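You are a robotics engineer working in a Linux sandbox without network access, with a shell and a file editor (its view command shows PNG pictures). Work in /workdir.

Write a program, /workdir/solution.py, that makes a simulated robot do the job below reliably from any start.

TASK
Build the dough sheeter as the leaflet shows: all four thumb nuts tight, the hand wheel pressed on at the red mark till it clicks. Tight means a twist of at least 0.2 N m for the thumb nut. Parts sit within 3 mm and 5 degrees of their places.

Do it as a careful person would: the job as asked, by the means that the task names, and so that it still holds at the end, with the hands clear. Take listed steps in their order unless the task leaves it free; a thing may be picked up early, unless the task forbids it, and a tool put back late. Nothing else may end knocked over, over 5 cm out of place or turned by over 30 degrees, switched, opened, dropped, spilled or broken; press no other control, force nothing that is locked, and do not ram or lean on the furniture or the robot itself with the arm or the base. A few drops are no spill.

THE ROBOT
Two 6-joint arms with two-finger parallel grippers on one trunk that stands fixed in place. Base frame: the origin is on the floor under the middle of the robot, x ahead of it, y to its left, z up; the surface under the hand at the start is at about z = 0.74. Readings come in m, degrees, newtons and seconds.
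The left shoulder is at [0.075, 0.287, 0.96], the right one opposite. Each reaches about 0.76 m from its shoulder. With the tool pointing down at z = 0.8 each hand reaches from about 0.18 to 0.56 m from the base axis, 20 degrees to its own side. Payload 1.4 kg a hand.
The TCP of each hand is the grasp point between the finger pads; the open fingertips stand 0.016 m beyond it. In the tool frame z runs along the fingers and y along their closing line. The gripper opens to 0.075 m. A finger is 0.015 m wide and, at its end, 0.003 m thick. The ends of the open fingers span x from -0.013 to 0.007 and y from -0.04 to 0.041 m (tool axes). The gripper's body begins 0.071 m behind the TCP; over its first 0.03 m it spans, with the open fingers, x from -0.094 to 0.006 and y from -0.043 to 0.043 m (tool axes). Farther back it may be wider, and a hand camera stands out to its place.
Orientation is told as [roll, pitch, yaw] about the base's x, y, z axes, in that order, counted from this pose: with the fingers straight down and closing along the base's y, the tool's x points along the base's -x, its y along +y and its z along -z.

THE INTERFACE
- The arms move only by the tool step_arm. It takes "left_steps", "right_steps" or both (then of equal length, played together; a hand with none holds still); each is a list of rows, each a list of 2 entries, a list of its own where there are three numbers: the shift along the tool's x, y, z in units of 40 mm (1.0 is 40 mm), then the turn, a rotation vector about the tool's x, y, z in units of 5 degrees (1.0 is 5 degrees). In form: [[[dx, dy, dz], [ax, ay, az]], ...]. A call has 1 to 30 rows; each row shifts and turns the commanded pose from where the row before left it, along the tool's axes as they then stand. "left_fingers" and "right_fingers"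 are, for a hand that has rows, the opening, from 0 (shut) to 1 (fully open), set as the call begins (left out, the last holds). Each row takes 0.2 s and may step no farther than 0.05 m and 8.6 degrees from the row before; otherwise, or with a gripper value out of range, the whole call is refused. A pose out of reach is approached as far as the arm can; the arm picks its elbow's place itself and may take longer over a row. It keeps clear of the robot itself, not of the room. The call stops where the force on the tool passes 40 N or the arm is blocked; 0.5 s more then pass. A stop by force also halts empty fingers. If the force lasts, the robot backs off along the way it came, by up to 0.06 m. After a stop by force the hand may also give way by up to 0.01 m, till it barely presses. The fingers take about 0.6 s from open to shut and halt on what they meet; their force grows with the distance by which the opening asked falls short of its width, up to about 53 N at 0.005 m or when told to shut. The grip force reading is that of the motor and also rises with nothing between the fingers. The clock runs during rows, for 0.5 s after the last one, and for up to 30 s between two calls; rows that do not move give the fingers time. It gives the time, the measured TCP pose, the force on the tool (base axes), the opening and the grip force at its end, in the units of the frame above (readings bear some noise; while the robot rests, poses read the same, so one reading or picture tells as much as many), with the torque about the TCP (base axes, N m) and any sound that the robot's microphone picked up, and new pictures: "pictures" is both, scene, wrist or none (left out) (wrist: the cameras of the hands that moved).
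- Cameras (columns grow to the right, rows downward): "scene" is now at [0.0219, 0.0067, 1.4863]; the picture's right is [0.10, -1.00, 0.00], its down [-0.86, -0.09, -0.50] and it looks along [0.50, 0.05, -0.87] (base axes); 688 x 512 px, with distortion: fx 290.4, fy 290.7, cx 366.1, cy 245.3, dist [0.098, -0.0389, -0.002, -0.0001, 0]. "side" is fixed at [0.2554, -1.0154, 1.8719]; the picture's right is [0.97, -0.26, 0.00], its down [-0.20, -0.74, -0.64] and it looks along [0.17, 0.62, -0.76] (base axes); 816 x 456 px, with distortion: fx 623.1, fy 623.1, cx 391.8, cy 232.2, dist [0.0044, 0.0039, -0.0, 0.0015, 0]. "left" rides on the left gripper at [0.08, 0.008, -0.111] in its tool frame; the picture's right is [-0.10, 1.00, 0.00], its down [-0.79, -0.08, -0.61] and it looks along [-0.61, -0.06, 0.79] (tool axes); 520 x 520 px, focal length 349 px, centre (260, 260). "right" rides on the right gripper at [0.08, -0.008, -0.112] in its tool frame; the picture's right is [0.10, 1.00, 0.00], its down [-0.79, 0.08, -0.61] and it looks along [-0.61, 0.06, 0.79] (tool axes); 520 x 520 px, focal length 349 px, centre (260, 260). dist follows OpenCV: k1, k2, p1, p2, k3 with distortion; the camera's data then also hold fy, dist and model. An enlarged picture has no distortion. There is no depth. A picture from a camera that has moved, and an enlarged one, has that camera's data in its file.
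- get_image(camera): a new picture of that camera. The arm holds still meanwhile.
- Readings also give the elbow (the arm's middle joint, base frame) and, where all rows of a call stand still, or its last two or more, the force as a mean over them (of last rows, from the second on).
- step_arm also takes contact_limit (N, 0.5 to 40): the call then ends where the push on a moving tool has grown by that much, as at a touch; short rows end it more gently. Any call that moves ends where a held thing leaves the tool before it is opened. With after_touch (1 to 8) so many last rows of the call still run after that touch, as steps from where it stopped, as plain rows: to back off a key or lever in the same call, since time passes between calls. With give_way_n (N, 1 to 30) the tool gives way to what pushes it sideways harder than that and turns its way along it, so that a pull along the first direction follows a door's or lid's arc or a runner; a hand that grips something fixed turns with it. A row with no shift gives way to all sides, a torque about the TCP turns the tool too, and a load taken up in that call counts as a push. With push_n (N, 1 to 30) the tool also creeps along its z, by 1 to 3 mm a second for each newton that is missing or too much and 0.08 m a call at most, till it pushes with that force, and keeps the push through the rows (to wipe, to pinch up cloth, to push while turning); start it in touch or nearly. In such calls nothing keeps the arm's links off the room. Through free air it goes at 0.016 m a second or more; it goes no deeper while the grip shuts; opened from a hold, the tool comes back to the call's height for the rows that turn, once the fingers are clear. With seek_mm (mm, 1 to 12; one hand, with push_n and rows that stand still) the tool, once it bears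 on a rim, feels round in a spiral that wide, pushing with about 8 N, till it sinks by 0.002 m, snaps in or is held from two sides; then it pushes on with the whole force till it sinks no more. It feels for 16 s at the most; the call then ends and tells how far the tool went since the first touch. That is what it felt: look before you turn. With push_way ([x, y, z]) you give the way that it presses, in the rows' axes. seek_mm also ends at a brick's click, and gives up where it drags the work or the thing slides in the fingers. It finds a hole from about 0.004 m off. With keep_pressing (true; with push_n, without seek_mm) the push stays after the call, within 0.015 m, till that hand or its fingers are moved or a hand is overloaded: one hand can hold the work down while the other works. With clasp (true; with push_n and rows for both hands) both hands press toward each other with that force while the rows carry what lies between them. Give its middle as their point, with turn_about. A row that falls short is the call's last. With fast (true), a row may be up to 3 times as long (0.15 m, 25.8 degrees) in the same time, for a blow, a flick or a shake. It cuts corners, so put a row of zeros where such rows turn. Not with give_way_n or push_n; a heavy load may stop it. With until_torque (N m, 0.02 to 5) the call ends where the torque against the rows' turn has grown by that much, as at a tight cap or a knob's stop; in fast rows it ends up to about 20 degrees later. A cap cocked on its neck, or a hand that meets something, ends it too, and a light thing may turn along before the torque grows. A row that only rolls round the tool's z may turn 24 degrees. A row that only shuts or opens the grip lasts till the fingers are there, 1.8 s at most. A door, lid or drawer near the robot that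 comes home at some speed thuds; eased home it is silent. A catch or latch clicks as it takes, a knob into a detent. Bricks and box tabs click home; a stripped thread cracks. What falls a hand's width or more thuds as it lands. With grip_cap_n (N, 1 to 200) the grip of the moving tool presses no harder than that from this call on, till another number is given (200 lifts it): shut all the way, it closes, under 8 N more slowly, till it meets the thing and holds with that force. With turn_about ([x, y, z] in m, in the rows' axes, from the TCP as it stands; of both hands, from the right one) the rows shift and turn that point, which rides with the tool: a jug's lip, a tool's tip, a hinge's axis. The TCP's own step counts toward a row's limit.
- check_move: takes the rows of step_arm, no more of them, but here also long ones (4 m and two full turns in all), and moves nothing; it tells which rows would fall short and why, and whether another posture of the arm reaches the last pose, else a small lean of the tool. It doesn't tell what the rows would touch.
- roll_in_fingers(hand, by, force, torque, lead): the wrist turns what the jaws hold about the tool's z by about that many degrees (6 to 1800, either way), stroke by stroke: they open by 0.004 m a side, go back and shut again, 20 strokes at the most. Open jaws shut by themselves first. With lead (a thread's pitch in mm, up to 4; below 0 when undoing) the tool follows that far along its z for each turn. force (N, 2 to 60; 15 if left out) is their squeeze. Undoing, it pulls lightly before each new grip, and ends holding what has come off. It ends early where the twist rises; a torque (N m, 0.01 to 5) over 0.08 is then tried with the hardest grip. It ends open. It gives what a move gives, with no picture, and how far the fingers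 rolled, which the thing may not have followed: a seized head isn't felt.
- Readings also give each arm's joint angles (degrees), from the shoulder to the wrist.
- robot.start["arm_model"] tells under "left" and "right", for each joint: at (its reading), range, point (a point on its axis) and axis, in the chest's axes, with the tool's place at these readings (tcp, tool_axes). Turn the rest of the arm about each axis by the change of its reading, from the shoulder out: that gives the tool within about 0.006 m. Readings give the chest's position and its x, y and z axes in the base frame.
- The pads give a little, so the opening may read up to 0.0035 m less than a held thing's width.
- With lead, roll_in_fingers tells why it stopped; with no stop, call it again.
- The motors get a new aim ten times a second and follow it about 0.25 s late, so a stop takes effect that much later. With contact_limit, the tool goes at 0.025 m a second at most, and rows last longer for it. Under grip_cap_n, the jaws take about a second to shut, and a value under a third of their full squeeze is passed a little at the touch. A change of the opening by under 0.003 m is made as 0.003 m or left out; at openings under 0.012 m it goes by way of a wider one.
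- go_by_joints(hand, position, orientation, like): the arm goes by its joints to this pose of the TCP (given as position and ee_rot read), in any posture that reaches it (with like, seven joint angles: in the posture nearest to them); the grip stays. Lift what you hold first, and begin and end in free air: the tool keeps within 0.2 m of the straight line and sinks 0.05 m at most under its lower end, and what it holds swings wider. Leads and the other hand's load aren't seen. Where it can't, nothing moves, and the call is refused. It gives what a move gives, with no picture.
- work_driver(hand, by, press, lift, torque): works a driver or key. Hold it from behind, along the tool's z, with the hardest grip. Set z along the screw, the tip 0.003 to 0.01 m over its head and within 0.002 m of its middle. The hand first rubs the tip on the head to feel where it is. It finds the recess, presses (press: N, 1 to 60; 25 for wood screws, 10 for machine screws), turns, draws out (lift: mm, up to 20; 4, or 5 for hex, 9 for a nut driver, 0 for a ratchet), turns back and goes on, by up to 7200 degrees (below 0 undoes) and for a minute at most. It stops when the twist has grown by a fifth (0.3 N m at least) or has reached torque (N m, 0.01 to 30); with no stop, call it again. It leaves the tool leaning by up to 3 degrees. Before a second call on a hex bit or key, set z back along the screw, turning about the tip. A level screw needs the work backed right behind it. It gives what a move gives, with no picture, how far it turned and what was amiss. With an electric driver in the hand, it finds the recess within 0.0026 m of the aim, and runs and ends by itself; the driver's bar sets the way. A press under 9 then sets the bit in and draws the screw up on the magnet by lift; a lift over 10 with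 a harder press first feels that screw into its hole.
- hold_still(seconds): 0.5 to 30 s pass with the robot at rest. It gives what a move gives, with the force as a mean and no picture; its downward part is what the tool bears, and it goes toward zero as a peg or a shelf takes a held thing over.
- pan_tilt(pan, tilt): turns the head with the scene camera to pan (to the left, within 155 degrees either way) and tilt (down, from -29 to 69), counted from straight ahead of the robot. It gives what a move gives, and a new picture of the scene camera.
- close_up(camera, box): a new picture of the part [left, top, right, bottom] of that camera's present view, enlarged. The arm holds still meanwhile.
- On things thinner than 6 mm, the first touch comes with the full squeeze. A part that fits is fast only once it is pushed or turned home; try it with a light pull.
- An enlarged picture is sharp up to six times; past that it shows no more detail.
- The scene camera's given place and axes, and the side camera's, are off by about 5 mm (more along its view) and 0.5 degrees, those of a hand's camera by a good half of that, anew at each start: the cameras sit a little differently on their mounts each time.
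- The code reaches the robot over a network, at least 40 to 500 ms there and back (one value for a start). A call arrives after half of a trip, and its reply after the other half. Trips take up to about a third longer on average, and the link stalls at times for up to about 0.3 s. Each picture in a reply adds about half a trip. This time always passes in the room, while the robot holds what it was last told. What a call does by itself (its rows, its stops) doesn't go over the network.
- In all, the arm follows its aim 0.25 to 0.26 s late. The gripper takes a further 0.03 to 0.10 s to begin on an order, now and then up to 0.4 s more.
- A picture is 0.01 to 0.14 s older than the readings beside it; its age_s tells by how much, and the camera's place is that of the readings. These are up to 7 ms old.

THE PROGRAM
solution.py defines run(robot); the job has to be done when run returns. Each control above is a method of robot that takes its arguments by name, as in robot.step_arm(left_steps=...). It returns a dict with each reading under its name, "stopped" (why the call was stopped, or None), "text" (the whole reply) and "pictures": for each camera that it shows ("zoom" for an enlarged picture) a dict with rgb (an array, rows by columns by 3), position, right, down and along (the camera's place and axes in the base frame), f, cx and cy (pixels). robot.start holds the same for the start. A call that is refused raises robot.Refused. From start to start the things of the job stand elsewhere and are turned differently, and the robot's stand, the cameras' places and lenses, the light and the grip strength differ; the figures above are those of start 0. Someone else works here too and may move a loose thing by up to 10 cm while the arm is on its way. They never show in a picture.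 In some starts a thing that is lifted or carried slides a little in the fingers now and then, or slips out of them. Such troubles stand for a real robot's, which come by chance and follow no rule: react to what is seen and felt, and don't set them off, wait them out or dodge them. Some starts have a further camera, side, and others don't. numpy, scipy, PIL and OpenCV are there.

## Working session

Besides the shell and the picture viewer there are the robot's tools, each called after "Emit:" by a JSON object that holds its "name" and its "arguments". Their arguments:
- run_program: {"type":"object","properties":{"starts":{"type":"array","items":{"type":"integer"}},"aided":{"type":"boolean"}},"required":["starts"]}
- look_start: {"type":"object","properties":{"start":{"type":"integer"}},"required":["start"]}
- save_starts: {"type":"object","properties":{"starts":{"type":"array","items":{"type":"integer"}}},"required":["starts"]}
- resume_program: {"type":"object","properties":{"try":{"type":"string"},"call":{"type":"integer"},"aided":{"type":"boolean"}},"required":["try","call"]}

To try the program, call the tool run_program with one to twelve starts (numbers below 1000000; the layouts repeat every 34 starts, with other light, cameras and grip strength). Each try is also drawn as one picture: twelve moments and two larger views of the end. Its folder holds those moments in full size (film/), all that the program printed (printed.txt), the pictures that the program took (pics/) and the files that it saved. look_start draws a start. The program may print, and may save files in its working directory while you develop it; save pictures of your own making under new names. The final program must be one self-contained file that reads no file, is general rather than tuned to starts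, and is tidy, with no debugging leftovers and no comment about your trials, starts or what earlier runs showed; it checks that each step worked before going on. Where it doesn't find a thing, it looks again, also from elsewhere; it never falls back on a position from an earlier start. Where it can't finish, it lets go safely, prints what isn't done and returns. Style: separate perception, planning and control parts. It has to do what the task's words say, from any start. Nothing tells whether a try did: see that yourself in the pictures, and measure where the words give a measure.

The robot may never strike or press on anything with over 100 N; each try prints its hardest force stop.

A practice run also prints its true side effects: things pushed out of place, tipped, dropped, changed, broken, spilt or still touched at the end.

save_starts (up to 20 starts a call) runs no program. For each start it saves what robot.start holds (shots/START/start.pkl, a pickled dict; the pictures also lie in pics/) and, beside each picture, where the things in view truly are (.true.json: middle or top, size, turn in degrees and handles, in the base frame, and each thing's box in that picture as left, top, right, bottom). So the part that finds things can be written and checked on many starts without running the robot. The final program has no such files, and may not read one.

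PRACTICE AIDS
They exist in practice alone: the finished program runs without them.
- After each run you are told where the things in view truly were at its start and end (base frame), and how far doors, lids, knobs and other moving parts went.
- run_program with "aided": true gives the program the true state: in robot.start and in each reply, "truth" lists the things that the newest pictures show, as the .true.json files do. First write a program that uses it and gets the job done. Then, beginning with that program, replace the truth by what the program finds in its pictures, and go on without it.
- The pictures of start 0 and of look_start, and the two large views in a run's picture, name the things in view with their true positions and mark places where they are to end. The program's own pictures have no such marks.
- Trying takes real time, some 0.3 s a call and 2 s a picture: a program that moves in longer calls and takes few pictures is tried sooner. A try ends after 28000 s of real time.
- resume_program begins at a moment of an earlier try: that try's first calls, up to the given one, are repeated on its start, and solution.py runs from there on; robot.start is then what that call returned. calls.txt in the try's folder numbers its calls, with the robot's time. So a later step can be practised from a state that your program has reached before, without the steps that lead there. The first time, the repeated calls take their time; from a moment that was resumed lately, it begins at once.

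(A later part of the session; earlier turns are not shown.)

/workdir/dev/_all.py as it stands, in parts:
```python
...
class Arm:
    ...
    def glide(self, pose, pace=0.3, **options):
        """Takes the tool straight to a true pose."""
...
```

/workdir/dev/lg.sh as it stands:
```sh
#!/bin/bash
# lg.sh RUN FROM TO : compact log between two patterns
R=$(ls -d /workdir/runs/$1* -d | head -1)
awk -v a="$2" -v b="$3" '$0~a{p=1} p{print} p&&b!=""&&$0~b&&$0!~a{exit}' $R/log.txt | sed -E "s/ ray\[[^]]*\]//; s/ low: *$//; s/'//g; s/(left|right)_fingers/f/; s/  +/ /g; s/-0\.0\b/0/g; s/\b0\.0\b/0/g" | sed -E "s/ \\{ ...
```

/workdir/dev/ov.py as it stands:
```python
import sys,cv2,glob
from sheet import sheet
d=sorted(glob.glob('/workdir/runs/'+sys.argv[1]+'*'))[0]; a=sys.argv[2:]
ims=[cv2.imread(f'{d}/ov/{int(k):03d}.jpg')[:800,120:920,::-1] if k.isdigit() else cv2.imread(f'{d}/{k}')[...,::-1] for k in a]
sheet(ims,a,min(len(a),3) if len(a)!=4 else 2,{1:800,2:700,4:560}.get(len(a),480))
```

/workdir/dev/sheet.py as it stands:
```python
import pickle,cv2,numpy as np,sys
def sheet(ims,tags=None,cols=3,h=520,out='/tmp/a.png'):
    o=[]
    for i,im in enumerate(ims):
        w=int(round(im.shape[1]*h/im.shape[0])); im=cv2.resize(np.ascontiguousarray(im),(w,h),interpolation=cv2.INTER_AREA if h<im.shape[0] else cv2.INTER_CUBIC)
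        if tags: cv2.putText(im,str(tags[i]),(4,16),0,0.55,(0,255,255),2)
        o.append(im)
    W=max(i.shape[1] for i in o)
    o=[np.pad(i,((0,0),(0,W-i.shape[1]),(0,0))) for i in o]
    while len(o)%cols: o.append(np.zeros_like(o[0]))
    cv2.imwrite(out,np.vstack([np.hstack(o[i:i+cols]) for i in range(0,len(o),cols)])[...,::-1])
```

Emit:
{"name": "run_program", "arguments": {"starts": [5,7,10,14,17,18], "aided": true}}

```text
start 5: the program crashed; ended at 611 s after 401 calls; force stops 0; side effects: sh table1 is still touched; picture: runs/027_start5/film.png
truly, at the start (base frame, m): sheeter base middle [0.512, 0.187, 0.804], turned -91.0 degrees; bearing block middle [0.351, -0.066, 0.758], turned -13.0 degrees; bearing block middle [0.385, -0.302, 0.758], turned -124.0 degrees; bearing block middle [0.391, -0.186, 0.758], turned -101.0 degrees; bearing block middle [0.375, -0.235, 0.758], turned -88.0 degrees; gap spacer middle [0.518, -0.179, 0.744], turned -135.0 degrees; clamp bar middle [0.485, -0.086, 0.748], turned 81.0 degrees; dough board middle [0.65, 0.235, 0.749], turned -90.0 degrees; gap spacer middle [0.758, -0.133, 0.744], turned 9.0 degrees; clamp bar middle [0.498, -0.014, 0.748], turned -78.0 degrees; dough board middle [0.656, 0.029, 0.749], turned -85.0 degrees; plain roller middle [0.508, 0.456, 0.766], turned -91.0 degrees; drive roller middle [0.522, 0.378, 0.766], turned -91.0 degrees; roller guard middle [0.537, 0.634, 0.754], turned 15.0 degrees; thumb nut middle [0.36, 0.273, 0.747], turned -5.0 degrees; thumb nut middle [0.379, 0.218, 0.747], turned 22.0 degrees
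truly, at the end (base frame, m): sheeter base middle [0.512, 0.187, 0.804], turned -91.0 degrees; bearing block middle [0.514, 0.292, 0.77], turned 89.0 degrees; bearing block middle [0.385, -0.302, 0.758], turned -124.0 degrees; bearing block middle [0.51, 0.082, 0.77], turned -91.0 degrees; bearing block middle [0.375, -0.235, 0.758], turned -88.0 degrees; gap spacer middle [0.518, -0.179, 0.744], turned -135.0 degrees; clamp bar middle [0.485, -0.086, 0.748], turned 81.0 degrees; dough board middle [0.65, 0.235, 0.749], turned -90.0 degrees; gap spacer middle [0.758, -0.133, 0.744], turned 9.0 degrees; clamp bar middle [0.498, -0.014, 0.748], turned -78.0 degrees; dough board middle [0.595, 0.185, 0.845], turned -91.0 degrees; plain roller middle [0.511, 0.188, 0.78], turned 179.0 degrees; drive roller middle [0.522, 0.378, 0.766], turned -91.0 degrees; roller guard middle [0.537, 0.634, 0.754], turned 15.0 degrees; thumb nut middle [0.36, 0.273, 0.747], turned -5.0 degrees; thumb nut middle [0.379, 0.218, 0.747], turned 22.0 degrees
board [0.0878 4.3603 1.2884]
stuck far dough board [-0.0486  1.8274  0.3382]
far dough board: the part does not go in
far dough board: the hand met something
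Traceback (most recent call last):
  File "/workdir/dev/_all.py", line 2107, in complete
    done = done or self.advance(seat)
                   ~~~~~~~~~~~~^^^^^^
  File "/workdir/dev/_all.py", line 2081, in advance
    (self.press_on if seat.kind == 'wheel' else self.lower_onto)(arm, seat, arm.leg)
    ~~~~~~~~~~~~~~~~~~~~~~~~~~~~~~~~~~~~~~~~~~~~~~~~~~~~~~~~~~~~^^^^^^^^^^^^^^^^^^^^
  File "/workdir/dev/harness.py", line 76, in g
    try: return fn(self,*a,**k)
                ~~^^^^^^^^^^^^^
  File "/workdir/dev/_all.py", line 1954, in lower_onto
    self.align(arm, at_height(meets + 4 * MM))
    ~~~~~~~~~~^^^^^^^^^^^^^^^^^^^^^^^^^^^^^^^^
  File "/workdir/dev/_all.py", line 1895, in align
    arm.settle(pose @ inverse(arm.grip), within)
    ~~~~~~~~~~^^^^^^^^^^^^^^^^^^^^^^^^^^^^^^^^^^
  File "/workdir/dev/_all.py", line 1689, in settle
    raise Setback('the hand met something')
core.Setback: the hand met something

During handling of the above exception, another exception occurred:

Traceback (most recent call last):
  File "solution.py", line 8, in run
    play(w)
    ~~~~^^^
  File "/workdir/dev/harness.py", line 112, in play
    if not w.complete(st): print('FAILED',i,st.name); break
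           ~~~~~~~~~~^^^^
  File "/workdir/dev/harness.py", line 76, in g
    try: return fn(self,*a,**k)
                ~~^^^^^^^^^^^^^
  File "/workdir/dev/_all.py", line 2117, in complete
    self.withdraw()
    ~~~~~~~~~~~~~^^
  File "/workdir/dev/harness.py", line 76, in g
    try: return fn(self,*a,**k)
                ~~^^^^^^^^^^^^^
  File "/workdir/dev/_all.py", line 2094, in withdraw
    self.lift(arm)
    ~~~~~~~~~^^^^^
  File "/workdir/dev/_all.py", line 1840, in lift
    stopped = arm.glide(target, pace)
  File "/workdir/dev/harness.py", line 42, in glide
    t0=twist_between(self.pose,pose); r=_glide(self,pose,*a,**k); log('     glide',tw(t0),'left',tw(twist_between(self.pose,pose))); return r
                                        ~~~~~~^^^^^^^^^^^^^^^^^^
  File "/workdir/dev/_all.py", line 1679, in glide
    raise Setback('a pose is out of reach')
core.Setback: a pose is out of reach

start 7: the program ran to its end; ended at 989 s after 675 calls; force stops 0; side effects: none; picture: runs/027_start7/film.png
truly, at the start (base frame, m): sheeter base middle [0.407, 0.132, 0.804], turned -88.0 degrees; bearing block middle [0.3, -0.051, 0.758], turned 122.0 degrees; bearing block middle [0.415, -0.079, 0.758], turned 48.0 degrees; bearing block middle [0.523, -0.144, 0.758], turned 93.0 degrees; bearing block middle [0.28, -0.31, 0.758], turned 55.0 degrees; gap spacer middle [0.381, -0.327, 0.744], turned 97.0 degrees; clamp bar middle [0.277, -0.178, 0.748], turned -112.0 degrees; dough board middle [0.579, 0.178, 0.749], turned -73.0 degrees; gap spacer middle [0.636, -0.045, 0.744], turned 173.0 degrees; clamp bar middle [0.419, -0.221, 0.748], turned -109.0 degrees; dough board middle [0.566, -0.018, 0.749], turned -96.0 degrees;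 plain roller middle [0.456, 0.412, 0.766], turned -100.0 degrees; drive roller middle [0.457, 0.333, 0.766], turned -100.0 degrees; roller guard middle [0.435, 0.59, 0.754], turned -11.0 degrees; thumb nut middle [0.238, 0.26, 0.747], turned -161.0 degrees; thumb nut middle [0.261, 0.177, 0.747], turned -123.0 degrees
truly, at the end (base frame, m): sheeter base middle [0.407, 0.132, 0.804], turned -88.0 degrees; bearing block middle [0.404, 0.237, 0.814], turned 92.0 degrees; bearing block middle [0.404, 0.237, 0.77], turned 92.0 degrees; bearing block middle [0.411, 0.027, 0.814], turned 92.0 degrees; bearing block middle [0.411, 0.027, 0.77], turned 92.0 degrees; gap spacer middle [0.404, 0.237, 0.792], turned 92.0 degrees; clamp bar middle [0.403, 0.237, 0.84], turned -88.0 degrees; dough board middle [0.464, 0.133, 0.801], turned -88.0 degrees; gap spacer middle [0.41, 0.028, 0.792], turned 92.0 degrees; clamp bar middle [0.411, 0.027, 0.84], turned -88.0 degrees; dough board middle [0.352, 0.131, 0.801], turned -88.0 degrees; plain roller middle [0.408, 0.132, 0.78], turned -178.0 degrees; drive roller middle [0.408, 0.119, 0.824], turned -178.0 degrees; roller guard middle [0.408, 0.133, 0.862], turned -88.0 degrees; thumb nut middle [0.376, 0.236, 0.867], turned -99.0 degrees; thumb nut middle [0.432, 0.238, 0.867], turned -32.0 degrees
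stuck thumb nut 2 [-0.0052 -0.1259 -0.2032]
stuck thumb nut 2 [-0.0157 -0.3664 -0.5894]
stuck thumb nut 2 [0.0251 0.5384 0.881 ]
stuck thumb nut 2 [0.0074 0.1133 0.2114]
stuck thumb nut 2 [-0.0048 -0.2712 -0.4068]
stuck thumb nut 2 [0.0224 0.7887 1.2884]
thumb nut 2: the part does not go in
thumb nut 3: the hand does not get to the part
ALL DONE
calls 675 real 1419 s

start 10: the program ran to its end; ended at 1236 s after 1053 calls; force stops 0; side effects: none; picture: runs/027_start10/film.png
truly, at the start (base frame, m): sheeter base middle [0.554, 0.162, 0.804], turned -90.0 degrees; bearing block middle [0.484, -0.255, 0.758], turned 178.0 degrees; bearing block middle [0.56, -0.008, 0.758], turned 82.0 degrees; bearing block middle [0.612, -0.286, 0.758], turned 46.0 degrees; bearing block middle [0.536, -0.245, 0.758], turned 7.0 degrees; gap spacer middle [0.423, -0.015, 0.744], turned -81.0 degrees; clamp bar middle [0.489, -0.09, 0.748], turned 93.0 degrees; dough board middle [0.692, 0.218, 0.749], turned -91.0 degrees; gap spacer middle [0.449, -0.158, 0.744], turned -43.0 degrees; clamp bar middle [0.396, -0.283, 0.748], turned 73.0 degrees; dough board middle [0.694, 0.011, 0.749], turned -90.0 degrees; plain roller middle [0.494, 0.441, 0.766], turned -92.0 degrees; drive roller middle [0.506, 0.363, 0.766], turned -92.0 degrees; roller guard middle [0.531, 0.591, 0.754], turned 144.0 degrees; thumb nut middle [0.405, 0.278, 0.747], turned -13.0 degrees; thumb nut middle [0.4, 0.224, 0.747], turned -106.0 degrees
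truly, at the end (base frame, m): sheeter base middle [0.554, 0.162, 0.804], turned -90.0 degrees; bearing block middle [0.554, 0.268, 0.814], turned -90.0 degrees; bearing block middle [0.555, 0.268, 0.77], turned 90.0 degrees; bearing block middle [0.554, 0.058, 0.814], turned 90.0 degrees; bearing block middle [0.555, 0.058, 0.77], turned 90.0 degrees; gap spacer middle [0.554, 0.268, 0.792], turned -90.0 degrees; clamp bar middle [0.555, 0.268, 0.84], turned 90.0 degrees; dough board middle [0.498, 0.162, 0.801], turned -90.0 degrees; gap spacer middle [0.554, 0.057, 0.792], turned -90.0 degrees; clamp bar middle [0.554, 0.058, 0.84], turned 90.0 degrees; dough board middle [0.61, 0.163, 0.801], turned 90.0 degrees; plain roller middle [0.555, 0.163, 0.78], turned 0.0 degrees; drive roller middle [0.554, 0.149, 0.824], turned 180.0 degrees; roller guard middle [0.555, 0.163, 0.862], turned 90.0 degrees; thumb nut middle [0.582, 0.267, 0.867], turned -74.0 degrees; thumb nut middle [0.526, 0.057, 0.867], turned -106.0 degrees
lower bearing block at the red mark: the part is not where it was
stuck far dough board [-0.0026 -1.8804 -0.7891]
stuck far dough board [-0.0065 -1.0461 -0.4434]
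stuck roller guard [ 0.0547  0.2809 -1.143 ]
stuck roller guard [ 0.038   0.2073 -0.8186]
stuck roller guard [ 0.0536  0.273  -1.1423]
stuck roller guard [ 0.0405  0.2311 -0.9177]
stuck roller guard [ 0.0449  0.2442 -0.9956]
stuck thumb nut 1 [ 4.3014 -0.2776 -3.    ]
stuck thumb nut 1 [-0.047   0.0089  0.    ]
stuck thumb nut 1 [-0.8883  0.0653  0.5735]
stuck thumb nut 1 [-0.6881  0.0506  0.438 ]
stuck thumb nut 1 [-0.3891  0.0312  0.236 ]
stuck thumb nut 2 [-0.0211 -0.1786  0.4677]
stuck thumb nut 3 [-5.6895  0.2697  2.3024]
stuck thumb nut 3 [-4.2161  0.1926  1.6816]
stuck thumb nut 4 [0.0103 0.1459 0.2257]
stuck thumb nut 4 [0.0249 0.355  0.5461]
stuck thumb nut 4 [0.0238 0.3408 0.524 ]
stuck thumb nut 4 [0.0294 0.4167 0.6405]
stuck thumb nut 4 [0.0513 0.6957 1.0571]
stuck thumb nut 4 [0.0422 0.5777 0.8773]
thumb nut 4: the part does not go in
ALL DONE
calls 1053 real 2051 s

start 14: the program ran to its end; ended at 1056 s after 694 calls; force stops 0; side effects: none; picture: runs/027_start14/film.png
truly, at the start (base frame, m): sheeter base middle [0.49, 0.212, 0.804], turned -89.0 degrees; bearing block middle [0.345, -0.074, 0.758], turned 73.0 degrees; bearing block middle [0.52, -0.252, 0.758], turned -98.0 degrees; bearing block middle [0.507, -0.16, 0.758], turned 54.0 degrees; bearing block middle [0.42, -0.182, 0.758], turned -166.0 degrees; gap spacer middle [0.457, -0.075, 0.744], turned 53.0 degrees; clamp bar middle [0.461, 0.005, 0.748], turned 107.0 degrees; dough board middle [0.655, 0.272, 0.749], turned -88.0 degrees; gap spacer middle [0.359, 0.011, 0.744], turned 75.0 degrees; clamp bar middle [0.633, -0.087, 0.748], turned 77.0 degrees; dough board middle [0.646, 0.069, 0.749], turned -93.0 degrees; plain roller middle [0.531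, 0.492, 0.766], turned -88.0 degrees; drive roller middle [0.548, 0.414, 0.766], turned -88.0 degrees; roller guard middle [0.49, 0.681, 0.754], turned 105.0 degrees; thumb nut middle [0.359, 0.374, 0.747], turned -42.0 degrees; thumb nut middle [0.32, 0.25, 0.747], turned -136.0 degrees
truly, at the end (base frame, m): sheeter base middle [0.49, 0.212, 0.804], turned -89.0 degrees; bearing block middle [0.489, 0.317, 0.77], turned 91.0 degrees; bearing block middle [0.493, 0.107, 0.814], turned -89.0 degrees; bearing block middle [0.488, 0.318, 0.814], turned 91.0 degrees; bearing block middle [0.493, 0.107, 0.77], turned -89.0 degrees; gap spacer middle [0.492, 0.107, 0.792], turned 91.0 degrees; clamp bar middle [0.488, 0.318, 0.84], turned 91.0 degrees; dough board middle [0.547, 0.213, 0.801], turned 91.0 degrees; gap spacer middle [0.489, 0.317, 0.792], turned 91.0 degrees; clamp bar middle [0.493, 0.107, 0.84], turned 91.0 degrees; dough board middle [0.434, 0.212, 0.801], turned 91.0 degrees; plain roller middle [0.491, 0.211, 0.78], turned -179.0 degrees; drive roller middle [0.491, 0.2, 0.824], turned -178.0 degrees; roller guard middle [0.49, 0.212, 0.862], turned -89.0 degrees; thumb nut middle [0.464, 0.107, 0.867], turned 16.0 degrees; thumb nut middle [0.52, 0.108, 0.867], turned -120.0 degrees
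stuck thumb nut 1 [-0.0461 -0.5472 -0.8728]
stuck thumb nut 1 [-0.0161 -0.0972 -0.145 ]
stuck thumb nut 1 [-0.0069  0.0469  0.0921]
stuck thumb nut 2 [-0.0151 -0.0398  0.0679]
stuck thumb nut 2 [-0.2868 -0.7808  1.2985]
stuck thumb nut 2 [-0.1414 -0.3691  0.6226]
stuck thumb nut 2 [-0.3453 -0.9352  1.5411]
stuck thumb nut 3 [-0.0218 -0.2475  0.6278]
ALL DONE
calls 694 real 1543 s

start 17: the program ran to its end; ended at 1121 s after 797 calls; force stops 0; side effects: none; picture: runs/027_start17/film.png
truly, at the start (base frame, m): sheeter base middle [0.507, 0.118, 0.804], turned -88.0 degrees; bearing block middle [0.756, -0.194, 0.758], turned 168.0 degrees; bearing block middle [0.425, -0.206, 0.758], turned -22.0 degrees; bearing block middle [0.362, -0.31, 0.758], turned 134.0 degrees; bearing block middle [0.515, -0.427, 0.758], turned 118.0 degrees; gap spacer middle [0.493, -0.168, 0.744], turned -163.0 degrees; clamp bar middle [0.325, -0.021, 0.748], turned 175.0 degrees; dough board middle [0.666, 0.189, 0.749], turned -95.0 degrees; gap spacer middle [0.392, -0.091, 0.744], turned 31.0 degrees; clamp bar middle [0.598, -0.29, 0.748], turned -108.0 degrees; dough board middle [0.658, -0.02, 0.749], turned -91.0 degrees; plain roller middle [0.482, 0.394, 0.766], turned -91.0 degrees; drive roller middle [0.495, 0.316, 0.766], turned -91.0 degrees; roller guard middle [0.489, 0.562, 0.754], turned -21.0 degrees; thumb nut middle [0.352, 0.25, 0.747], turned 125.0 degrees; thumb nut middle [0.375, 0.153, 0.747], turned 9.0 degrees
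truly, at the end (base frame, m): sheeter base middle [0.507, 0.118, 0.804], turned -88.0 degrees; bearing block middle [0.511, 0.013, 0.814], turned -88.0 degrees; bearing block middle [0.503, 0.223, 0.77], turned -88.0 degrees; bearing block middle [0.51, 0.013, 0.77], turned 92.0 degrees; bearing block middle [0.503, 0.223, 0.814], turned 92.0 degrees; gap spacer middle [0.51, 0.013, 0.792], turned 92.0 degrees; clamp bar middle [0.503, 0.223, 0.84], turned -88.0 degrees; dough board middle [0.45, 0.115, 0.801], turned 92.0 degrees; gap spacer middle [0.503, 0.223, 0.792], turned 92.0 degrees; clamp bar middle [0.511, 0.013, 0.84], turned -88.0 degrees; dough board middle [0.563, 0.119, 0.801], turned -88.0 degrees; plain roller middle [0.506, 0.117, 0.78], turned -178.0 degrees; drive roller middle [0.507, 0.106, 0.824], turned -178.0 degrees; roller guard middle [0.506, 0.118, 0.862], turned -88.0 degrees; thumb nut middle [0.482, 0.012, 0.867], turned -53.0 degrees; thumb nut middle [0.475, 0.222, 0.867], turned -125.0 degrees
stuck thumb nut 1 [-0.0125 -0.1283  0.3465]
stuck thumb nut 1 [-0.019  -0.2073  0.5512]
stuck thumb nut 2 [0.1817 0.0839 0.5205]
stuck thumb nut 2 [0.2846 0.1304 0.8149]
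stuck thumb nut 2 [0.3637 0.1672 1.0339]
stuck thumb nut 2 [0.3807 0.1749 1.0815]
stuck thumb nut 3 [-3.3924  0.0507  1.838 ]
stuck thumb nut 4 [-0.0058 -0.0552  0.1511]
stuck thumb nut 4 [-0.0211 -0.1729  0.4589]
ALL DONE
calls 797 real 1633 s

start 18: the program ran to its end; ended at 679 s after 304 calls; force stops 0; side effects: none; picture: runs/027_start18/film.png
truly, at the start (base frame, m): sheeter base middle [0.546, 0.074, 0.804], turned -89.0 degrees; bearing block middle [0.404, -0.095, 0.758], turned 147.0 degrees; bearing block middle [0.422, -0.2, 0.758], turned 17.0 degrees; bearing block middle [0.401, -0.316, 0.758], turned -31.0 degrees; bearing block middle [0.495, -0.349, 0.758], turned -163.0 degrees; gap spacer middle [0.537, -0.13, 0.744], turned 148.0 degrees; clamp bar middle [0.464, -0.441, 0.748], turned 83.0 degrees; dough board middle [0.697, 0.142, 0.749], turned -86.0 degrees; gap spacer middle [0.515, -0.269, 0.744], turned 80.0 degrees; clamp bar middle [0.641, -0.349, 0.748], turned -177.0 degrees; dough board middle [0.714, -0.06, 0.749], turned 84.0 degrees; plain roller middle [0.55, 0.344, 0.766], turned -90.0 degrees; drive roller middle [0.564, 0.266, 0.766], turned -90.0 degrees; roller guard middle [0.565, 0.47, 0.754], turned -24.0 degrees; thumb nut middle [0.386, 0.196, 0.747], turned 94.0 degrees; thumb nut middle [0.384, 0.103, 0.747], turned 166.0 degrees
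truly, at the end (base frame, m): sheeter base middle [0.546, 0.074, 0.804], turned -89.0 degrees; bearing block middle [0.404, -0.095, 0.758], turned 147.0 degrees; bearing block middle [0.545, 0.178, 0.77], turned 91.0 degrees; bearing block middle [0.549, -0.031, 0.77], turned -89.0 degrees; bearing block middle [0.495, -0.349, 0.758], turned -163.0 degrees; gap spacer middle [0.537, -0.13, 0.744], turned 148.0 degrees; clamp bar middle [0.464, -0.441, 0.748], turned 83.0 degrees; dough board middle [0.697, 0.142, 0.749], turned -86.0 degrees; gap spacer middle [0.515, -0.269, 0.744], turned 80.0 degrees; clamp bar middle [0.641, -0.349, 0.748], turned -177.0 degrees; dough board middle [0.631, -0.142, 0.749], turned 41.0 degrees; plain roller middle [0.547, 0.074, 0.78], turned -179.0 degrees; drive roller middle [0.564, 0.267, 0.766], turned -90.0 degrees; roller guard middle [0.565, 0.47, 0.754], turned -24.0 degrees; thumb nut middle [0.386, 0.196, 0.747], turned 94.0 degrees; thumb nut middle [0.384, 0.103, 0.747], turned 166.0 degrees
FAILED 3 far dough board
calls 304 real 868 s
```

```bash
cd /workdir; grep -h "SETBACK" runs/027_start*/log.txt | sort | uniq -c; for s in 5 7 10 14 17 18; do echo $s takes $(grep -c ^TAKE runs/027_start$s/log.txt) drags $(grep -c ^DRAG runs/027_start$s/log.txt) moved $(grep -c MOVED runs/027_start$s/log.txt); done; dev/lg.sh 027_start14 "LOWER_ONTO.*thumb nut 1" "CHECKPOINT 14" 175 | head -50
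```

```text
      1 SETBACK in complete a pose is out of reach
      1 SETBACK in lower_onto a pose is out of reach
      1 SETBACK in lower_onto the hand met something
      3 SETBACK in lower_onto the part does not go in
      1 SETBACK in take the hand does not get to the part
      1 SETBACK in take the part is not where it was
      1 SETBACK in withdraw a pose is out of reach
5 takes 8 drags 0 moved 2
7 takes 21 drags 1 moved 9
10 takes 23 drags 3 moved 13
14 takes 21 drags 1 moved 8
17 takes 23 drags 1 moved 10
18 takes 3 drags 16 moved 29
LOWER_ONTO left thumb nut 1 cost0.1 drop0 final1 grasp[-0 0 20][0.00 0.00 -1.00]
 #430 701s(8) l n18 [516.2 318.5 900.6] [0.8 0.2 -88.8] F [-0 0 -0] T [0.04 -0.02 -0.02] w25.2 g52 
 look141 l ok1 tool[-0.3 -0.7 -0.2][-0.2 0.1 0.1] grip0.81[0.4 0.1 -0.5][0 0.4 0] EST-TRUE[156.2 -55.1 141.0] low: dri0.28
 #432 703s(2) l n1 [516.9 317.5 891.3] [0 0.2 -88.9] F [-1 1 -1] T [0.00 0.02 0.00] w25.2 g53 
 glide [0.8 -1.9 -9.0][0 0.5 -0.1] left [0.1 -1.0 0.2][0 -0.3 0]
 #433 704s(1) l n1 [517.2 316.5 891.7] [0.1 0.2 -88.9] F [-1 0 -2] T [-0.02 0.00 -0.03] w25.2 g53 
 glide [0.1 -1.0 0.2][0 -0.3 0] left [-0.2 0 -0.2][0 -0.2 0]
 look142 l ok1 tool[-0.1 0.8 -0.5][0 0 0.1] grip0.82[0.1 0.1 -0.1][0 0 0] EST-TRUE[157.0 -56.2 131.8] low: dri0.20 pla0.41
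 #435 706s(2) l n1 [516.2 314.6 889.6] [0.4 0.3 -89.0] F [2 -0 -1] T [-0.02 0.03 0.00] w25.2 g53 
 glide [-0.2 -0.9 0.2][0 -0.3 -0.1] left [0.8 1.0 2.3][-0.1 0 0]
 #436 707s(2) l n1 [518.4 315.5 893.5] [0.7 0.2 -88.9] F [-2 -0 -0] T [0.02 -0.03 0.01] w25.2 g53 
 glide [0.8 1.0 2.3][-0.1 0 0] left [-1.4 0.1 -1.7][0 0.3 -0.1]
 #437 708s(1) l n1 [517.3 315.9 892.3] [0.3 0.2 -88.9] F [1 -0 0] T [0.02 0.01 0.01] w25.2 g53 
 glide [-1.4 0.1 -1.7][0 0.3 -0.1] left [-0.3 -0.3 -0.5][0 -0.1 -0.1]
 #438 709s(1) l n1 [517.1 315.9 892.0] [0.2 0.2 -88.9] F [1 0 -0] T [-0.02 -0.04 -0.01] w25.2 g53 
 glide [-0.3 -0.3 -0.5][0 -0.1 -0.1] left [-0.1 -0.3 -0.2][0 -0.2 -0.1]
 look143 l ok1 tool[0.1 -0.7 -0.1][-0.1 0 0] grip0.84[0 0 -0.1][0 0 0] EST-TRUE[157.0 -57.5 132.2] low: bas0.43 dri0.22 pla0.45
 #440 711s(5) l n5 [516.6 316.8 885.9] [0.5 0.8 -88.9] F [1 -2 12] T [0.02 0.04 -0.03] w25.2 g53 contact_limit=15 
 glide [-0.2 0.4 -12.2][0.1 -0.1 0] left [0.3 -0.6 -6.1][-0.5 0.1 0]
 look144 l ok1 tool[-0.1 -0.3 0.3][0 0 0] grip0.90[0.2 -0.1 -0.2][0 0 0] EST-TRUE[156.4 -56.5 126.6] low: dri0.21 pla0.45
 #442 713s(3) l n1 [516.5 316.4 883.3] [0.1 0.4 -88.7] F [-2 1 -0] T [-0.01 0.01 0.03] w25.2 g52 
 glide [0.4 -1.0 4.5][-0.5 0.1 0] left [0.5 -0.7 7.0][-0.1 -0.3 -0.2]
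 look145 l ok1 tool[-0.1 0.2 -0.3][0 0 0] grip0.90[0.5 -0.1 -0.7][0.4 0.5 0] EST-TRUE[156.1 -56.3 124.5] low: dri0.16 pla0.39
 #444 714s(3) l n1 [517.3 314.6 889.0] [0.6 -0.8 -89.0] F [1 -0 -0] T [0.02 0.06 -0.03] w25.2 g53 
 glide [0.5 -1.2 6.7][-0.6 -0.7 -0.2] left [-0.3 0.6 0.9][0.6 -0.1 0.1]
 #445 715s(1) l n1 [516.7 314.2 889.8] [0.9 -0.8 -89.0] F [2 -1 -1] T [0.05 -0.01 -0.01] w25.2 g53 
 glide [-0.3 0.6 0.9][0.6 -0.1 0.1] left [0.3 1.0 0.1][0.6 0.2 0.1]
 #446 716s(1) l n1 [517.9 314.7 891.3] [0.9 -0.1 -88.9] F [-0 -0 -1] T [0.00 0.03 0.02] w25.2 g53 
 glide [0.3 1.0 0.1][0.6 0.2 0.1] left [-0.9 0.5 -1.4][-0.2 0.2 0]
 #447 717s(1) l n1 [516.2 314.8 888.9] [0.6 -0.1 -88.8] F [1 1 -0] T [-0.03 -0.02 0.02] w25.2 g53 
 glide [-0.9 0.5 -1.4][-0.2 0.2 0] left [0.8 0.3 1.0][-0.1 -0.1 -0.1]
 look146 l ok1 tool[-0.1 0.3 -0.3][0 0 0.1] grip0.83[-0.1 0 0.1][0 0.1 0] EST-TRUE[155.9 -57.7 129.8] low: bas0.49 dri0.20 pla0.48
 #449 719s(1) l n1 [517.2 315.7 890.5] [0.8 -0.2 -88.7] F [-2 -0 -1] T [0.00 -0.01 0.00] w25.2 g53 
 glide [0.9 0.1 1.4][-0.2 -0.2 -0.1] left [-0.2 -0.7 -0.2][-0.1 0 -0.2]
 #450 720s(1) l n1 [516.8 315.4 890.6] [0.8 -0.2 -89.1] F [2 1 -0] T [0.02 0.03 -0.01] w25.2 g53 
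 glide [-0.2 -0.7 -0.2][-0.1 0 -0.2] left [0.2 -0.4 -0.3][-0.1 0 0.2]
 #451 721s(1) l n1 [517.5 314.2 891.0] [1.0 -0.5 -89.0] F [2 2 -1] T [-0.01 0.00 0.02] w25.2 g53 
 glide [0.2 -0.4 -0.3][-0.1 0 0.2] left [-0.5 0.8 -0.8][0.2 0.2 0.1]
 #452 722s(1) l n1 [516.1 314.8 889.0] [0.7 -0.5 -89.0] F [2 0 -1] T [0.00 0.01 0.04] w25.2 g53 
 glide [-0.5 0.8 -0.8][0.2 0.2 0.1] left [0.9 0.1 1.2][0.2 0 0.1]
 look147 l ok1 tool[-0.1 -0.3 -0.2][-0.1 0 0] grip0.84[0 0 0][0 0 0] EST-TRUE[155.8 -58.1 129.7] low: bas0.48 dri0.16
 #454 724s(2) l n1 [518.1 314.8 890.8] [0.7 -0.2 -89.0] F [-2 0 -0] T [-0.04 0.01 -0.02] w25.2 g53 
 glide [1.0 0.4 1.4][0.2 -0.1 0.1] left [-1.0 0.4 -0.4][-0.1 -0.1 0.1]
 #455 725s(1) l n1 [516.8 315.3 889.8] [0.5 -0.2 -89.0] F [1 -0 -0] T [-0.04 -0.02 0.02] w25.2 g53 
 glide [-1.0 0.4 -0.4][-0.1 -0.1 0.1] left [0.3 -0.1 0.5][-0.1 -0.3 0.1]
 look148 l ok1 tool[0 -0.2 -0.1][0 0 0] grip0.82[0 0 0][0 0 0] EST-TRUE[156.5 -57.7 130.5] low: bas0.47 dri0.17 pla0.38
 #457 727s(4) l n4 [516.8 316.2 886.2] [1.1 0.2 -88.9] F [1 -2 11] T [0.01 0.04 -0.02] w25.2 g53 contact_limit=15 
 glide [0.2 0.1 -11.3][-0.1 -0.3 0.1] left [0.3 -0.9 -7.7][-0.5 0.3 0]
 look149 l ok1 tool[0.2 -0.5 0.5][0 -0.1 0] grip0.82[0 0 0][0 0 0] EST-TRUE[156.9 -57.2 127.4] low: dri0.11 pla0.49
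 #459 728s(4) l n1 [516.8 316.2 886.7] [0.9 0.1 -88.9] F [-3 -1 5] T [0.02 0.04 0.02] w25.2 g53 
```

```bash
cd /workdir/dev; python ov.py 027_start14 143 144 145 149; cd ..;  dev/lg.sh 027_start14 "LOWER_ONTO.*thumb nut 1" "" 175 | grep -A2 contact_limit | grep -v "^--" | sed -E 's/EST-TRUE[^ ]* [^ ]* [^ ]*//; s/ low:.*//' | paste - - - | cut -c1-260 | head -14
```

```text
 #440 711s(5) l n5 [516.6 316.8 885.9] [0.5 0.8 -88.9] F [1 -2 12] T [0.02 0.04 -0.03] w25.2 g53 contact_limit=15 	 glide [-0.2 0.4 -12.2][0.1 -0.1 0] left [0.3 -0.6 -6.1][-0.5 0.1 0]	 look144 l ok1 tool[-0.1 -0.3 0.3][0 0 0] grip0.90[0.2 -0.1 -0.2][0 0 0] 
 #457 727s(4) l n4 [516.8 316.2 886.2] [1.1 0.2 -88.9] F [1 -2 11] T [0.01 0.04 -0.02] w25.2 g53 contact_limit=15 	 glide [0.2 0.1 -11.3][-0.1 -0.3 0.1] left [0.3 -0.9 -7.7][-0.5 0.3 0]	 look149 l ok1 tool[0.2 -0.5 0.5][0 -0.1 0] grip0.82[0 0 0][0 0 0] 
 #468 737s(4) l n4 [518.1 316.7 886.4] [1.3 0.6 -89.1] F [1 -2 10] T [-0.05 0.07 0.01] w25.2 g53 contact_limit=15 	 glide [0.2 -0.5 -11.9][-0.1 -0.1 0.2] left [0.5 -1.4 -7.4][-1.0 0.3 0.1]	 look153 l ok1 tool[0 -0.5 0.3][0 0 0] grip0.83[0 0 -0.1][0 -0.1 0] 
 #491 759s(3) l n4 [515.9 316.1 881.4] [0.9 -0.2 -88.9] F [0 -1 -0] T [0.02 0.02 0.03] w25.2 g53 contact_limit=15 	 glide [0.4 -0.2 -11.2][0 0.1 0] left [-0.3 -0.5 -2.1][-0.2 0.2 0]	 look158 l ok1 tool[-0.1 0.2 0][0 0 0] grip0.90[0.1 0 -0.1][0 0.1 0] 
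 #511 789s(3) l n4 [462.5 102.3 885.3] [-1.0 -1.3 76.4] F [-2 2 8] T [0.03 -0.05 -0.02] w25.7 g53 contact_limit=15 	 glide [-0.1 0.3 -11.3][-0.1 -0.4 0.3] left [0.9 0.9 -6.9][0.7 0.3 0]	 look165 l ok1 tool[0.6 0.4 0.5][0 -0.1 0.1] grip0.82[0.1 0 -0.1][0 0 0]  
 #523 801s(6) l n5 [462.0 102.7 886.6] [-0.9 -1.8 76.3] F [-1 1 0] T [0.02 -0.02 0.00] w25.7 g53 contact_limit=15 stopped in row 5 (left hand): the force on the tool changed b	 glide [0.1 0.3 -12.2][0 0 0.2] left [1.3 0.3 -8.6][0.6 0.4 0]	 look169 l ok1 tool[0
 #535 812s(4) l n5 [464.1 101.6 885.4] [-0.6 -2.3 76.5] F [-1 2 9] T [0.08 0.02 -0.02] w25.7 g53 contact_limit=15 	 glide [-0.3 0.3 -12.1][0 0 0.1] left [0.5 1.0 -6.3][0.2 0.2 -0.2]	 look173 l ok1 tool[0.3 0.1 0.5][0 -0.1 0] grip0.82[0.1 0 -0.1][0 0 0]  tilt1
 #548 824s(4) l n4 [461.3 102.6 886.8] [-0.7 -2.5 76.1] F [-2 1 0] T [0.02 0.00 -0.01] w25.7 g53 contact_limit=15 stopped in row 4 (left hand): the force on the tool changed b	 glide [0 -0.6 -11.6][-0.2 -0.2 0.1] left [0.4 0.2 -8.4][0 0.1 0.2]	 look177 l ok1 t
 #555 831s(3) l n4 [463.7 103.6 880.8] [-0.6 -2.9 76.4] F [1 -1 0] T [0.02 0.01 -0.01] w25.7 g53 contact_limit=15 	 glide [0.4 0.5 -11.7][0.1 0 0.3] left [-0.6 0.5 -1.4][-0.2 0.2 0]	 look180 l ok1 tool[0.1 -0.1 0][0 0 0] grip0.78[0.1 0 -0.1][0 0 0]  tilt2
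 #579 862s(5) l n5 [517.1 103.0 885.8] [0.5 10.2 91.1] F [-1 2 10] T [0.08 0.03 0.02] w25.7 g53 contact_limit=15 	 glide [0.5 0.1 -12.1][0.1 0 0] left [2.2 1.9 -7.5][1.2 -0.3 0]	 look188 l ok1 tool[0.4 0.7 0.4][0 -0.1 0.1] grip0.79[0.1 0 -0.2][0 0.1 0]  tilt2
 #588 871s(3) l n4 [520.3 104.9 879.2] [0 8.3 90.9] F [2 1 3] T [0.01 -0.14 0.03] w25.7 g52 contact_limit=15 	 glide [0.1 0.3 -11.6][0 0.1 0.4] left [-1.2 -0.6 -1.1][-0.1 0.2 0.1]	 look191 l ok1 tool[0.1 0.1 -0.1][0 0 0] grip0.71[0 0 -0.1][0 0 0] 
 #607 906s(3) l n5 [460.5 317.4 878.3] [0.9 -1.4 1.1] F [-1 -0 -4] T [0.14 0.07 0.05] w25.7 g52 contact_limit=15 	 glide [0 0.4 -12.2][-0.2 -0.1 -0.1] left [-0.3 -0.4 -0.1][0.3 -0.1 0.2]	 look198 l ok1 tool[0 0 0][0 0 0] grip0.83[0.2 0 -0.1][0 0.2 0] 
 #669 1020s(4) r n5 [493.1 48.1 823.9] [6.6 -70.1 86.4] F [-2 0 -1] T [0.01 0.00 0.03] w26.8 g53 contact_limit=12 	 glide [-0.6 17.9 0.4][0 -0.2 0] left [1.7 -0.2 -0.6][0.2 0.5 0]	 look215 r ok1 tool[0.5 -0.4 0.1][0 -0.1 -0.1] grip0.73[0 0 0][0 0 0]
```

View /tmp/a.png

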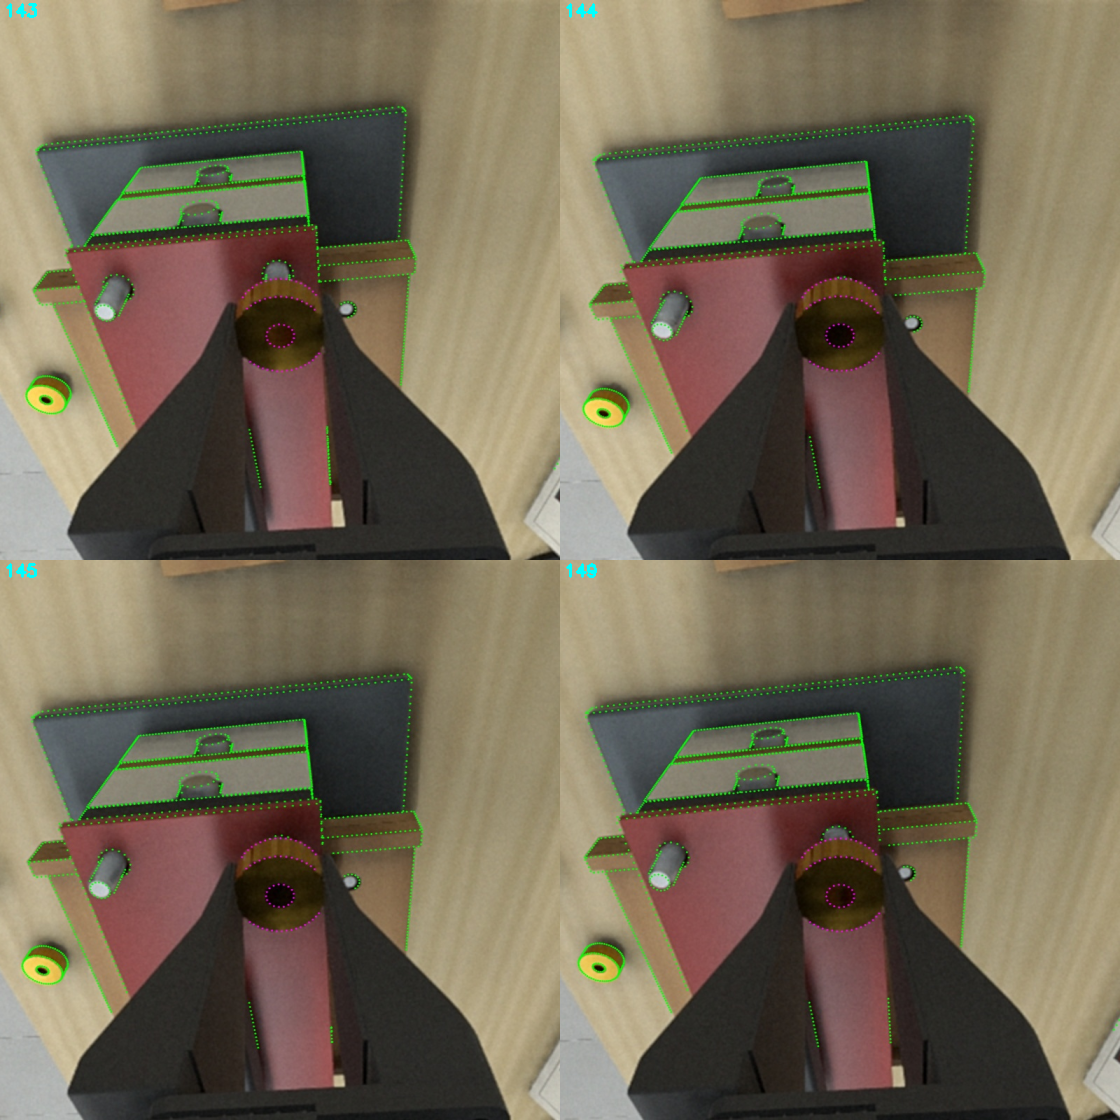

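```bash
cd /workdir; cat > dev/cl.sh <<'E'
#!/bin/bash
# cl.sh RUN FROM TO : only the contact moves
dev/lg.sh $1 "$2" "$3" 260 | grep -E -A2 "contact_limit" | grep -v "^--" | sed -E 's/ low:.*//; s/contact_limit=[0-9]*//; s/stopped in.*/STOP/; s/T \[[^]]*\]//; s/glide.*left/left/; s/ tool\[[^]]*\]\[[^]]*\]//; s/(grip[0-9.]*)\[[^]]*\]\[[^]]*\]/\1/' | paste - - - | tr -s ' \t' ' '
E
chmod +x dev/cl.sh; dev/cl.sh 027_start10 "LOWER_ONTO.*guard" "CHECKPOINT 13"; dev/lg.sh 027_start10 "LOWER_ONTO.*guard" "CHECKPOINT 13" | grep look | head -4; echo; grep -E "^(TAKE|LOWER|PUT|DRAG)" runs/027_start5/log.txt | tail -5; dev/cl.sh 027_start5 "LOWER_ONTO.*far dough" "SETBACK"; dev/lg.sh 027_start5 "LOWER_ONTO.*far dough" "SETBACK" | head -12;  dev/lg.sh 027_start5 "LOWER_ONTO.*far dough" "" | tail -12
```

```text
 #583 812s(5) l n5 [555.7 160.7 894.6] [-0.5 23.1 90.5] F [-3 1 6] w15.8 g54 left [1.2 0.7 -8.8][0.7 0.3 0] look166 l ok1 grip0.90 EST-TRUE[6.5 1.7 -2.0]
 #610 830s(3) l n5 [556.5 161.3 894.6] [-0.7 24.3 90.6] F [1 1 9] w15.8 g54 left [0.8 1.7 -10.3][1.2 0.2 0] look171 l ok1 grip0.89 EST-TRUE[7.4 1.1 -1.7]
 #621 838s(4) l n5 [558.3 159.2 894.8] [-0.6 25.7 90.6] F [1 2 9] w15.8 g54 left [0.2 2.7 -9.9][1.4 -0.1 0] look174 l ok1 grip0.90 EST-TRUE[7.0 1.1 -2.0]
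 #636 848s(4) l n5 [555.6 162.1 895.2] [-1.2 26.7 90.6] F [1 1 8] w15.8 g54 left [0.3 1.2 -10.2][0.9 0.3 0] look178 l ok1 grip0.91 EST-TRUE[7.2 1.2 -1.8] tilt1
 #660 864s(5) l n5 [557.1 163.1 895.3] [-1.2 28.0 90.4] F [2 2 9] w15.8 g54 left [0.4 1.8 -9.5][1.2 0.3 0] look183 l ok1 grip0.89 EST-TRUE[6.7 1.3 -1.9]
 #682 878s(2) l n5 [557.2 161.6 885.1] [-0.6 28.1 90.8] F [0 -1 -2] w15.8 g54 left [0.2 0.4 -0.1][0.2 -0.2 0.1] look188 l ok1 grip0.89 EST-TRUE[7.1 2.2 -0.7]
 #684 880s(3) l n4 [557.2 161.6 877.2] [-0.5 28.1 90.9] F [0 1 -3] w15.8 g54 left [0.3 0.2 -0.8][0.1 -0.1 0] look189 l ok1 grip0.92 EST-TRUE[7.1 2.2 -1.6]
 look162 l ok1 tool[-0.1 0 -0.5][0.1 0 -0.1] grip0.94[-0.1 0.2 -0.5][0 -0.4 -0.2] EST-TRUE[7.6 2.3 -0.9] tilt1
 look163 l ok1 tool[-0.1 0 -0.6][0 0 0] grip0.91[-0.1 -0.1 0.2][0 0.1 0.2] EST-TRUE[7.5 2.6 -0.4]
 look164 l ok1 tool[0 0.2 -0.1][0 0 0] grip0.91[-0.1 0 -0.3][-0.1 0.2 0.1] EST-TRUE[7.1 2.1 -1.2]
 look165 l ok1 tool[0 0.2 -0.1][0 0 0] grip0.89[-0.1 0 0][0 0 0] EST-TRUE[7.2 2.1 -0.3]

PUT_DOWN left 
TAKE right board[383 -99 740] cost6.8 drop0 final0 grasp[-1 0 18][0.17 0.00 -0.98]
PUT_DOWN right 
TAKE left board[380 -101 740] cost5.7 drop1 final1 grasp[-10 0 18][-0.17 0.00 -0.98]
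LOWER_ONTO left far dough board cost5.7 drop1 final1 grasp[-10 0 18][-0.17 0.00 -0.98]
 #172 309s(1) l n4 [572.0 192.6 811.0] [-0.4 -24.8 -92.2] F [-4 -0 0] w56.7 g59 left [1.2 -0.3 -3.8][0 -0.4 0] look49 l ok1 grip0.83 EST-TRUE[2.6 0.9 -1.7] tilt6
LOWER_ONTO left far dough board cost4.0 drop1 final1 grasp[3 -0 19][-0.42 0.00 -0.91]
 #147 281s(7) l n23 [569.0 193.3 831.1] [0.7 -24.8 -93.2] F [-1 -1 -1] T [0.02 0.05 -0.01] w56.7 g59 
 look45 l ok1 tool[-3.6 0.5 -0.8][0 0.3 -0.5] grip0.70[-0.2 -0.8 1.0][-1.7 -0.1 0.6] EST-TRUE[4.7 1.4 -0.2] tilt6 low: lea0.46 blo0.36 cla0.47
 #150 284s(2) l n4 [568.7 193.0 817.0] [-2.2 -25.0 -91.4] F [3 0 -1] T [-0.02 0.03 0.04] w56.7 g60 
 glide [4.2 0.1 -12.9][0 1.8 0.5] left [4.2 0.4 1.9][0.2 -0.7 -0.1]
 #151 286s(2) l n1 [580.4 192.1 825.6] [0.8 -25.0 -92.7] F [0 -0 -1] T [0.02 -0.01 0.04] w56.7 g59 
 glide [4.2 0.4 1.9][0.2 -0.7 -0.1] left [-7.5 1.3 -7.8][0.3 2.0 0]
 #152 287s(1) l n1 [575.0 191.9 818.2] [-0.7 -25.0 -92.1] F [-3 0 3] T [-0.17 -0.07 -0.01] w56.7 g59 
 glide [-7.5 1.3 -7.8][0.3 2.0 0] left [-2.2 1.5 0.1][0.2 0.7 0]
 #153 288s(1) l n1 [569.8 193.6 816.4] [-2.2 -24.9 -91.4] F [-1 -0 1] T [0.00 0.04 0.01] w56.7 g59 
 glide [-2.2 1.5 0.1][0.2 0.7 0] left [2.9 -0.3 2.4][0.1 -0.7 -0.1]
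 look46 l ok0 tool[0 0 0][0 0 0] grip0.50[0.3 0.9 -1.8][0.3 0.3 0.2] EST-TRUE[15.5 0.7 4.1] tilt4 low: boa0.50 bas0.24 pla0.04 boa0.28 whe0.29 cla0.32 spa0.40 spa0.40 nut0.26 nut0.31
 glide [0.4 -0.5 -0.2][0 0 0.1] left [0 0.1 0][0 0 0.2]
 look96 l ok1 tool[-0.6 0.2 -0.4][0.1 0.1 0] grip0.67[-0.1 -0.3 -0.9][2.4 0.5 0.5] EST-TRUE[2.9 2.1 -1.5] tilt6 low: bas0.16
 #399 608s(3) l n4 [571.0 175.9 814.7] [3.3 10.2 88.1] F [2 -0 -2] T [-0.01 0.03 0.02] w57.0 g59 
 glide [1.2 -0.7 -0.6][0.5 2.3 0.2] left [4.8 0.3 6.3][0.1 -1.5 0]
 #400 609s(2) l n1 [573.8 176.4 820.5] [2.4 10.0 88.0] F [1 0 -2] T [-0.01 0.00 0.04] w57.0 g59 
 glide [4.8 0.3 6.3][0.1 -1.5 0] left [2.1 -0.3 0.1][-0.1 -0.6 -0.1]
 #401 610s(2) l n1 [591.4 174.7 833.8] [-2.6 10.3 87.1] F [-1 0 0] T [0.03 -0.02 -0.01] w57.0 g59 stopped in row 1 (left hand): the arm was blocked; the commanded pose is now the measured on
 glide [2.1 -0.3 0.1][-0.1 -0.6 -0.1] left [-15.3 1.4 -15.4][0.4 4.4 -0.1]
SETBACK in lower_onto the hand met something
WITHDRAW
SETBACK in withdraw a pose is out of reach
SETBACK in complete a pose is out of reach
```

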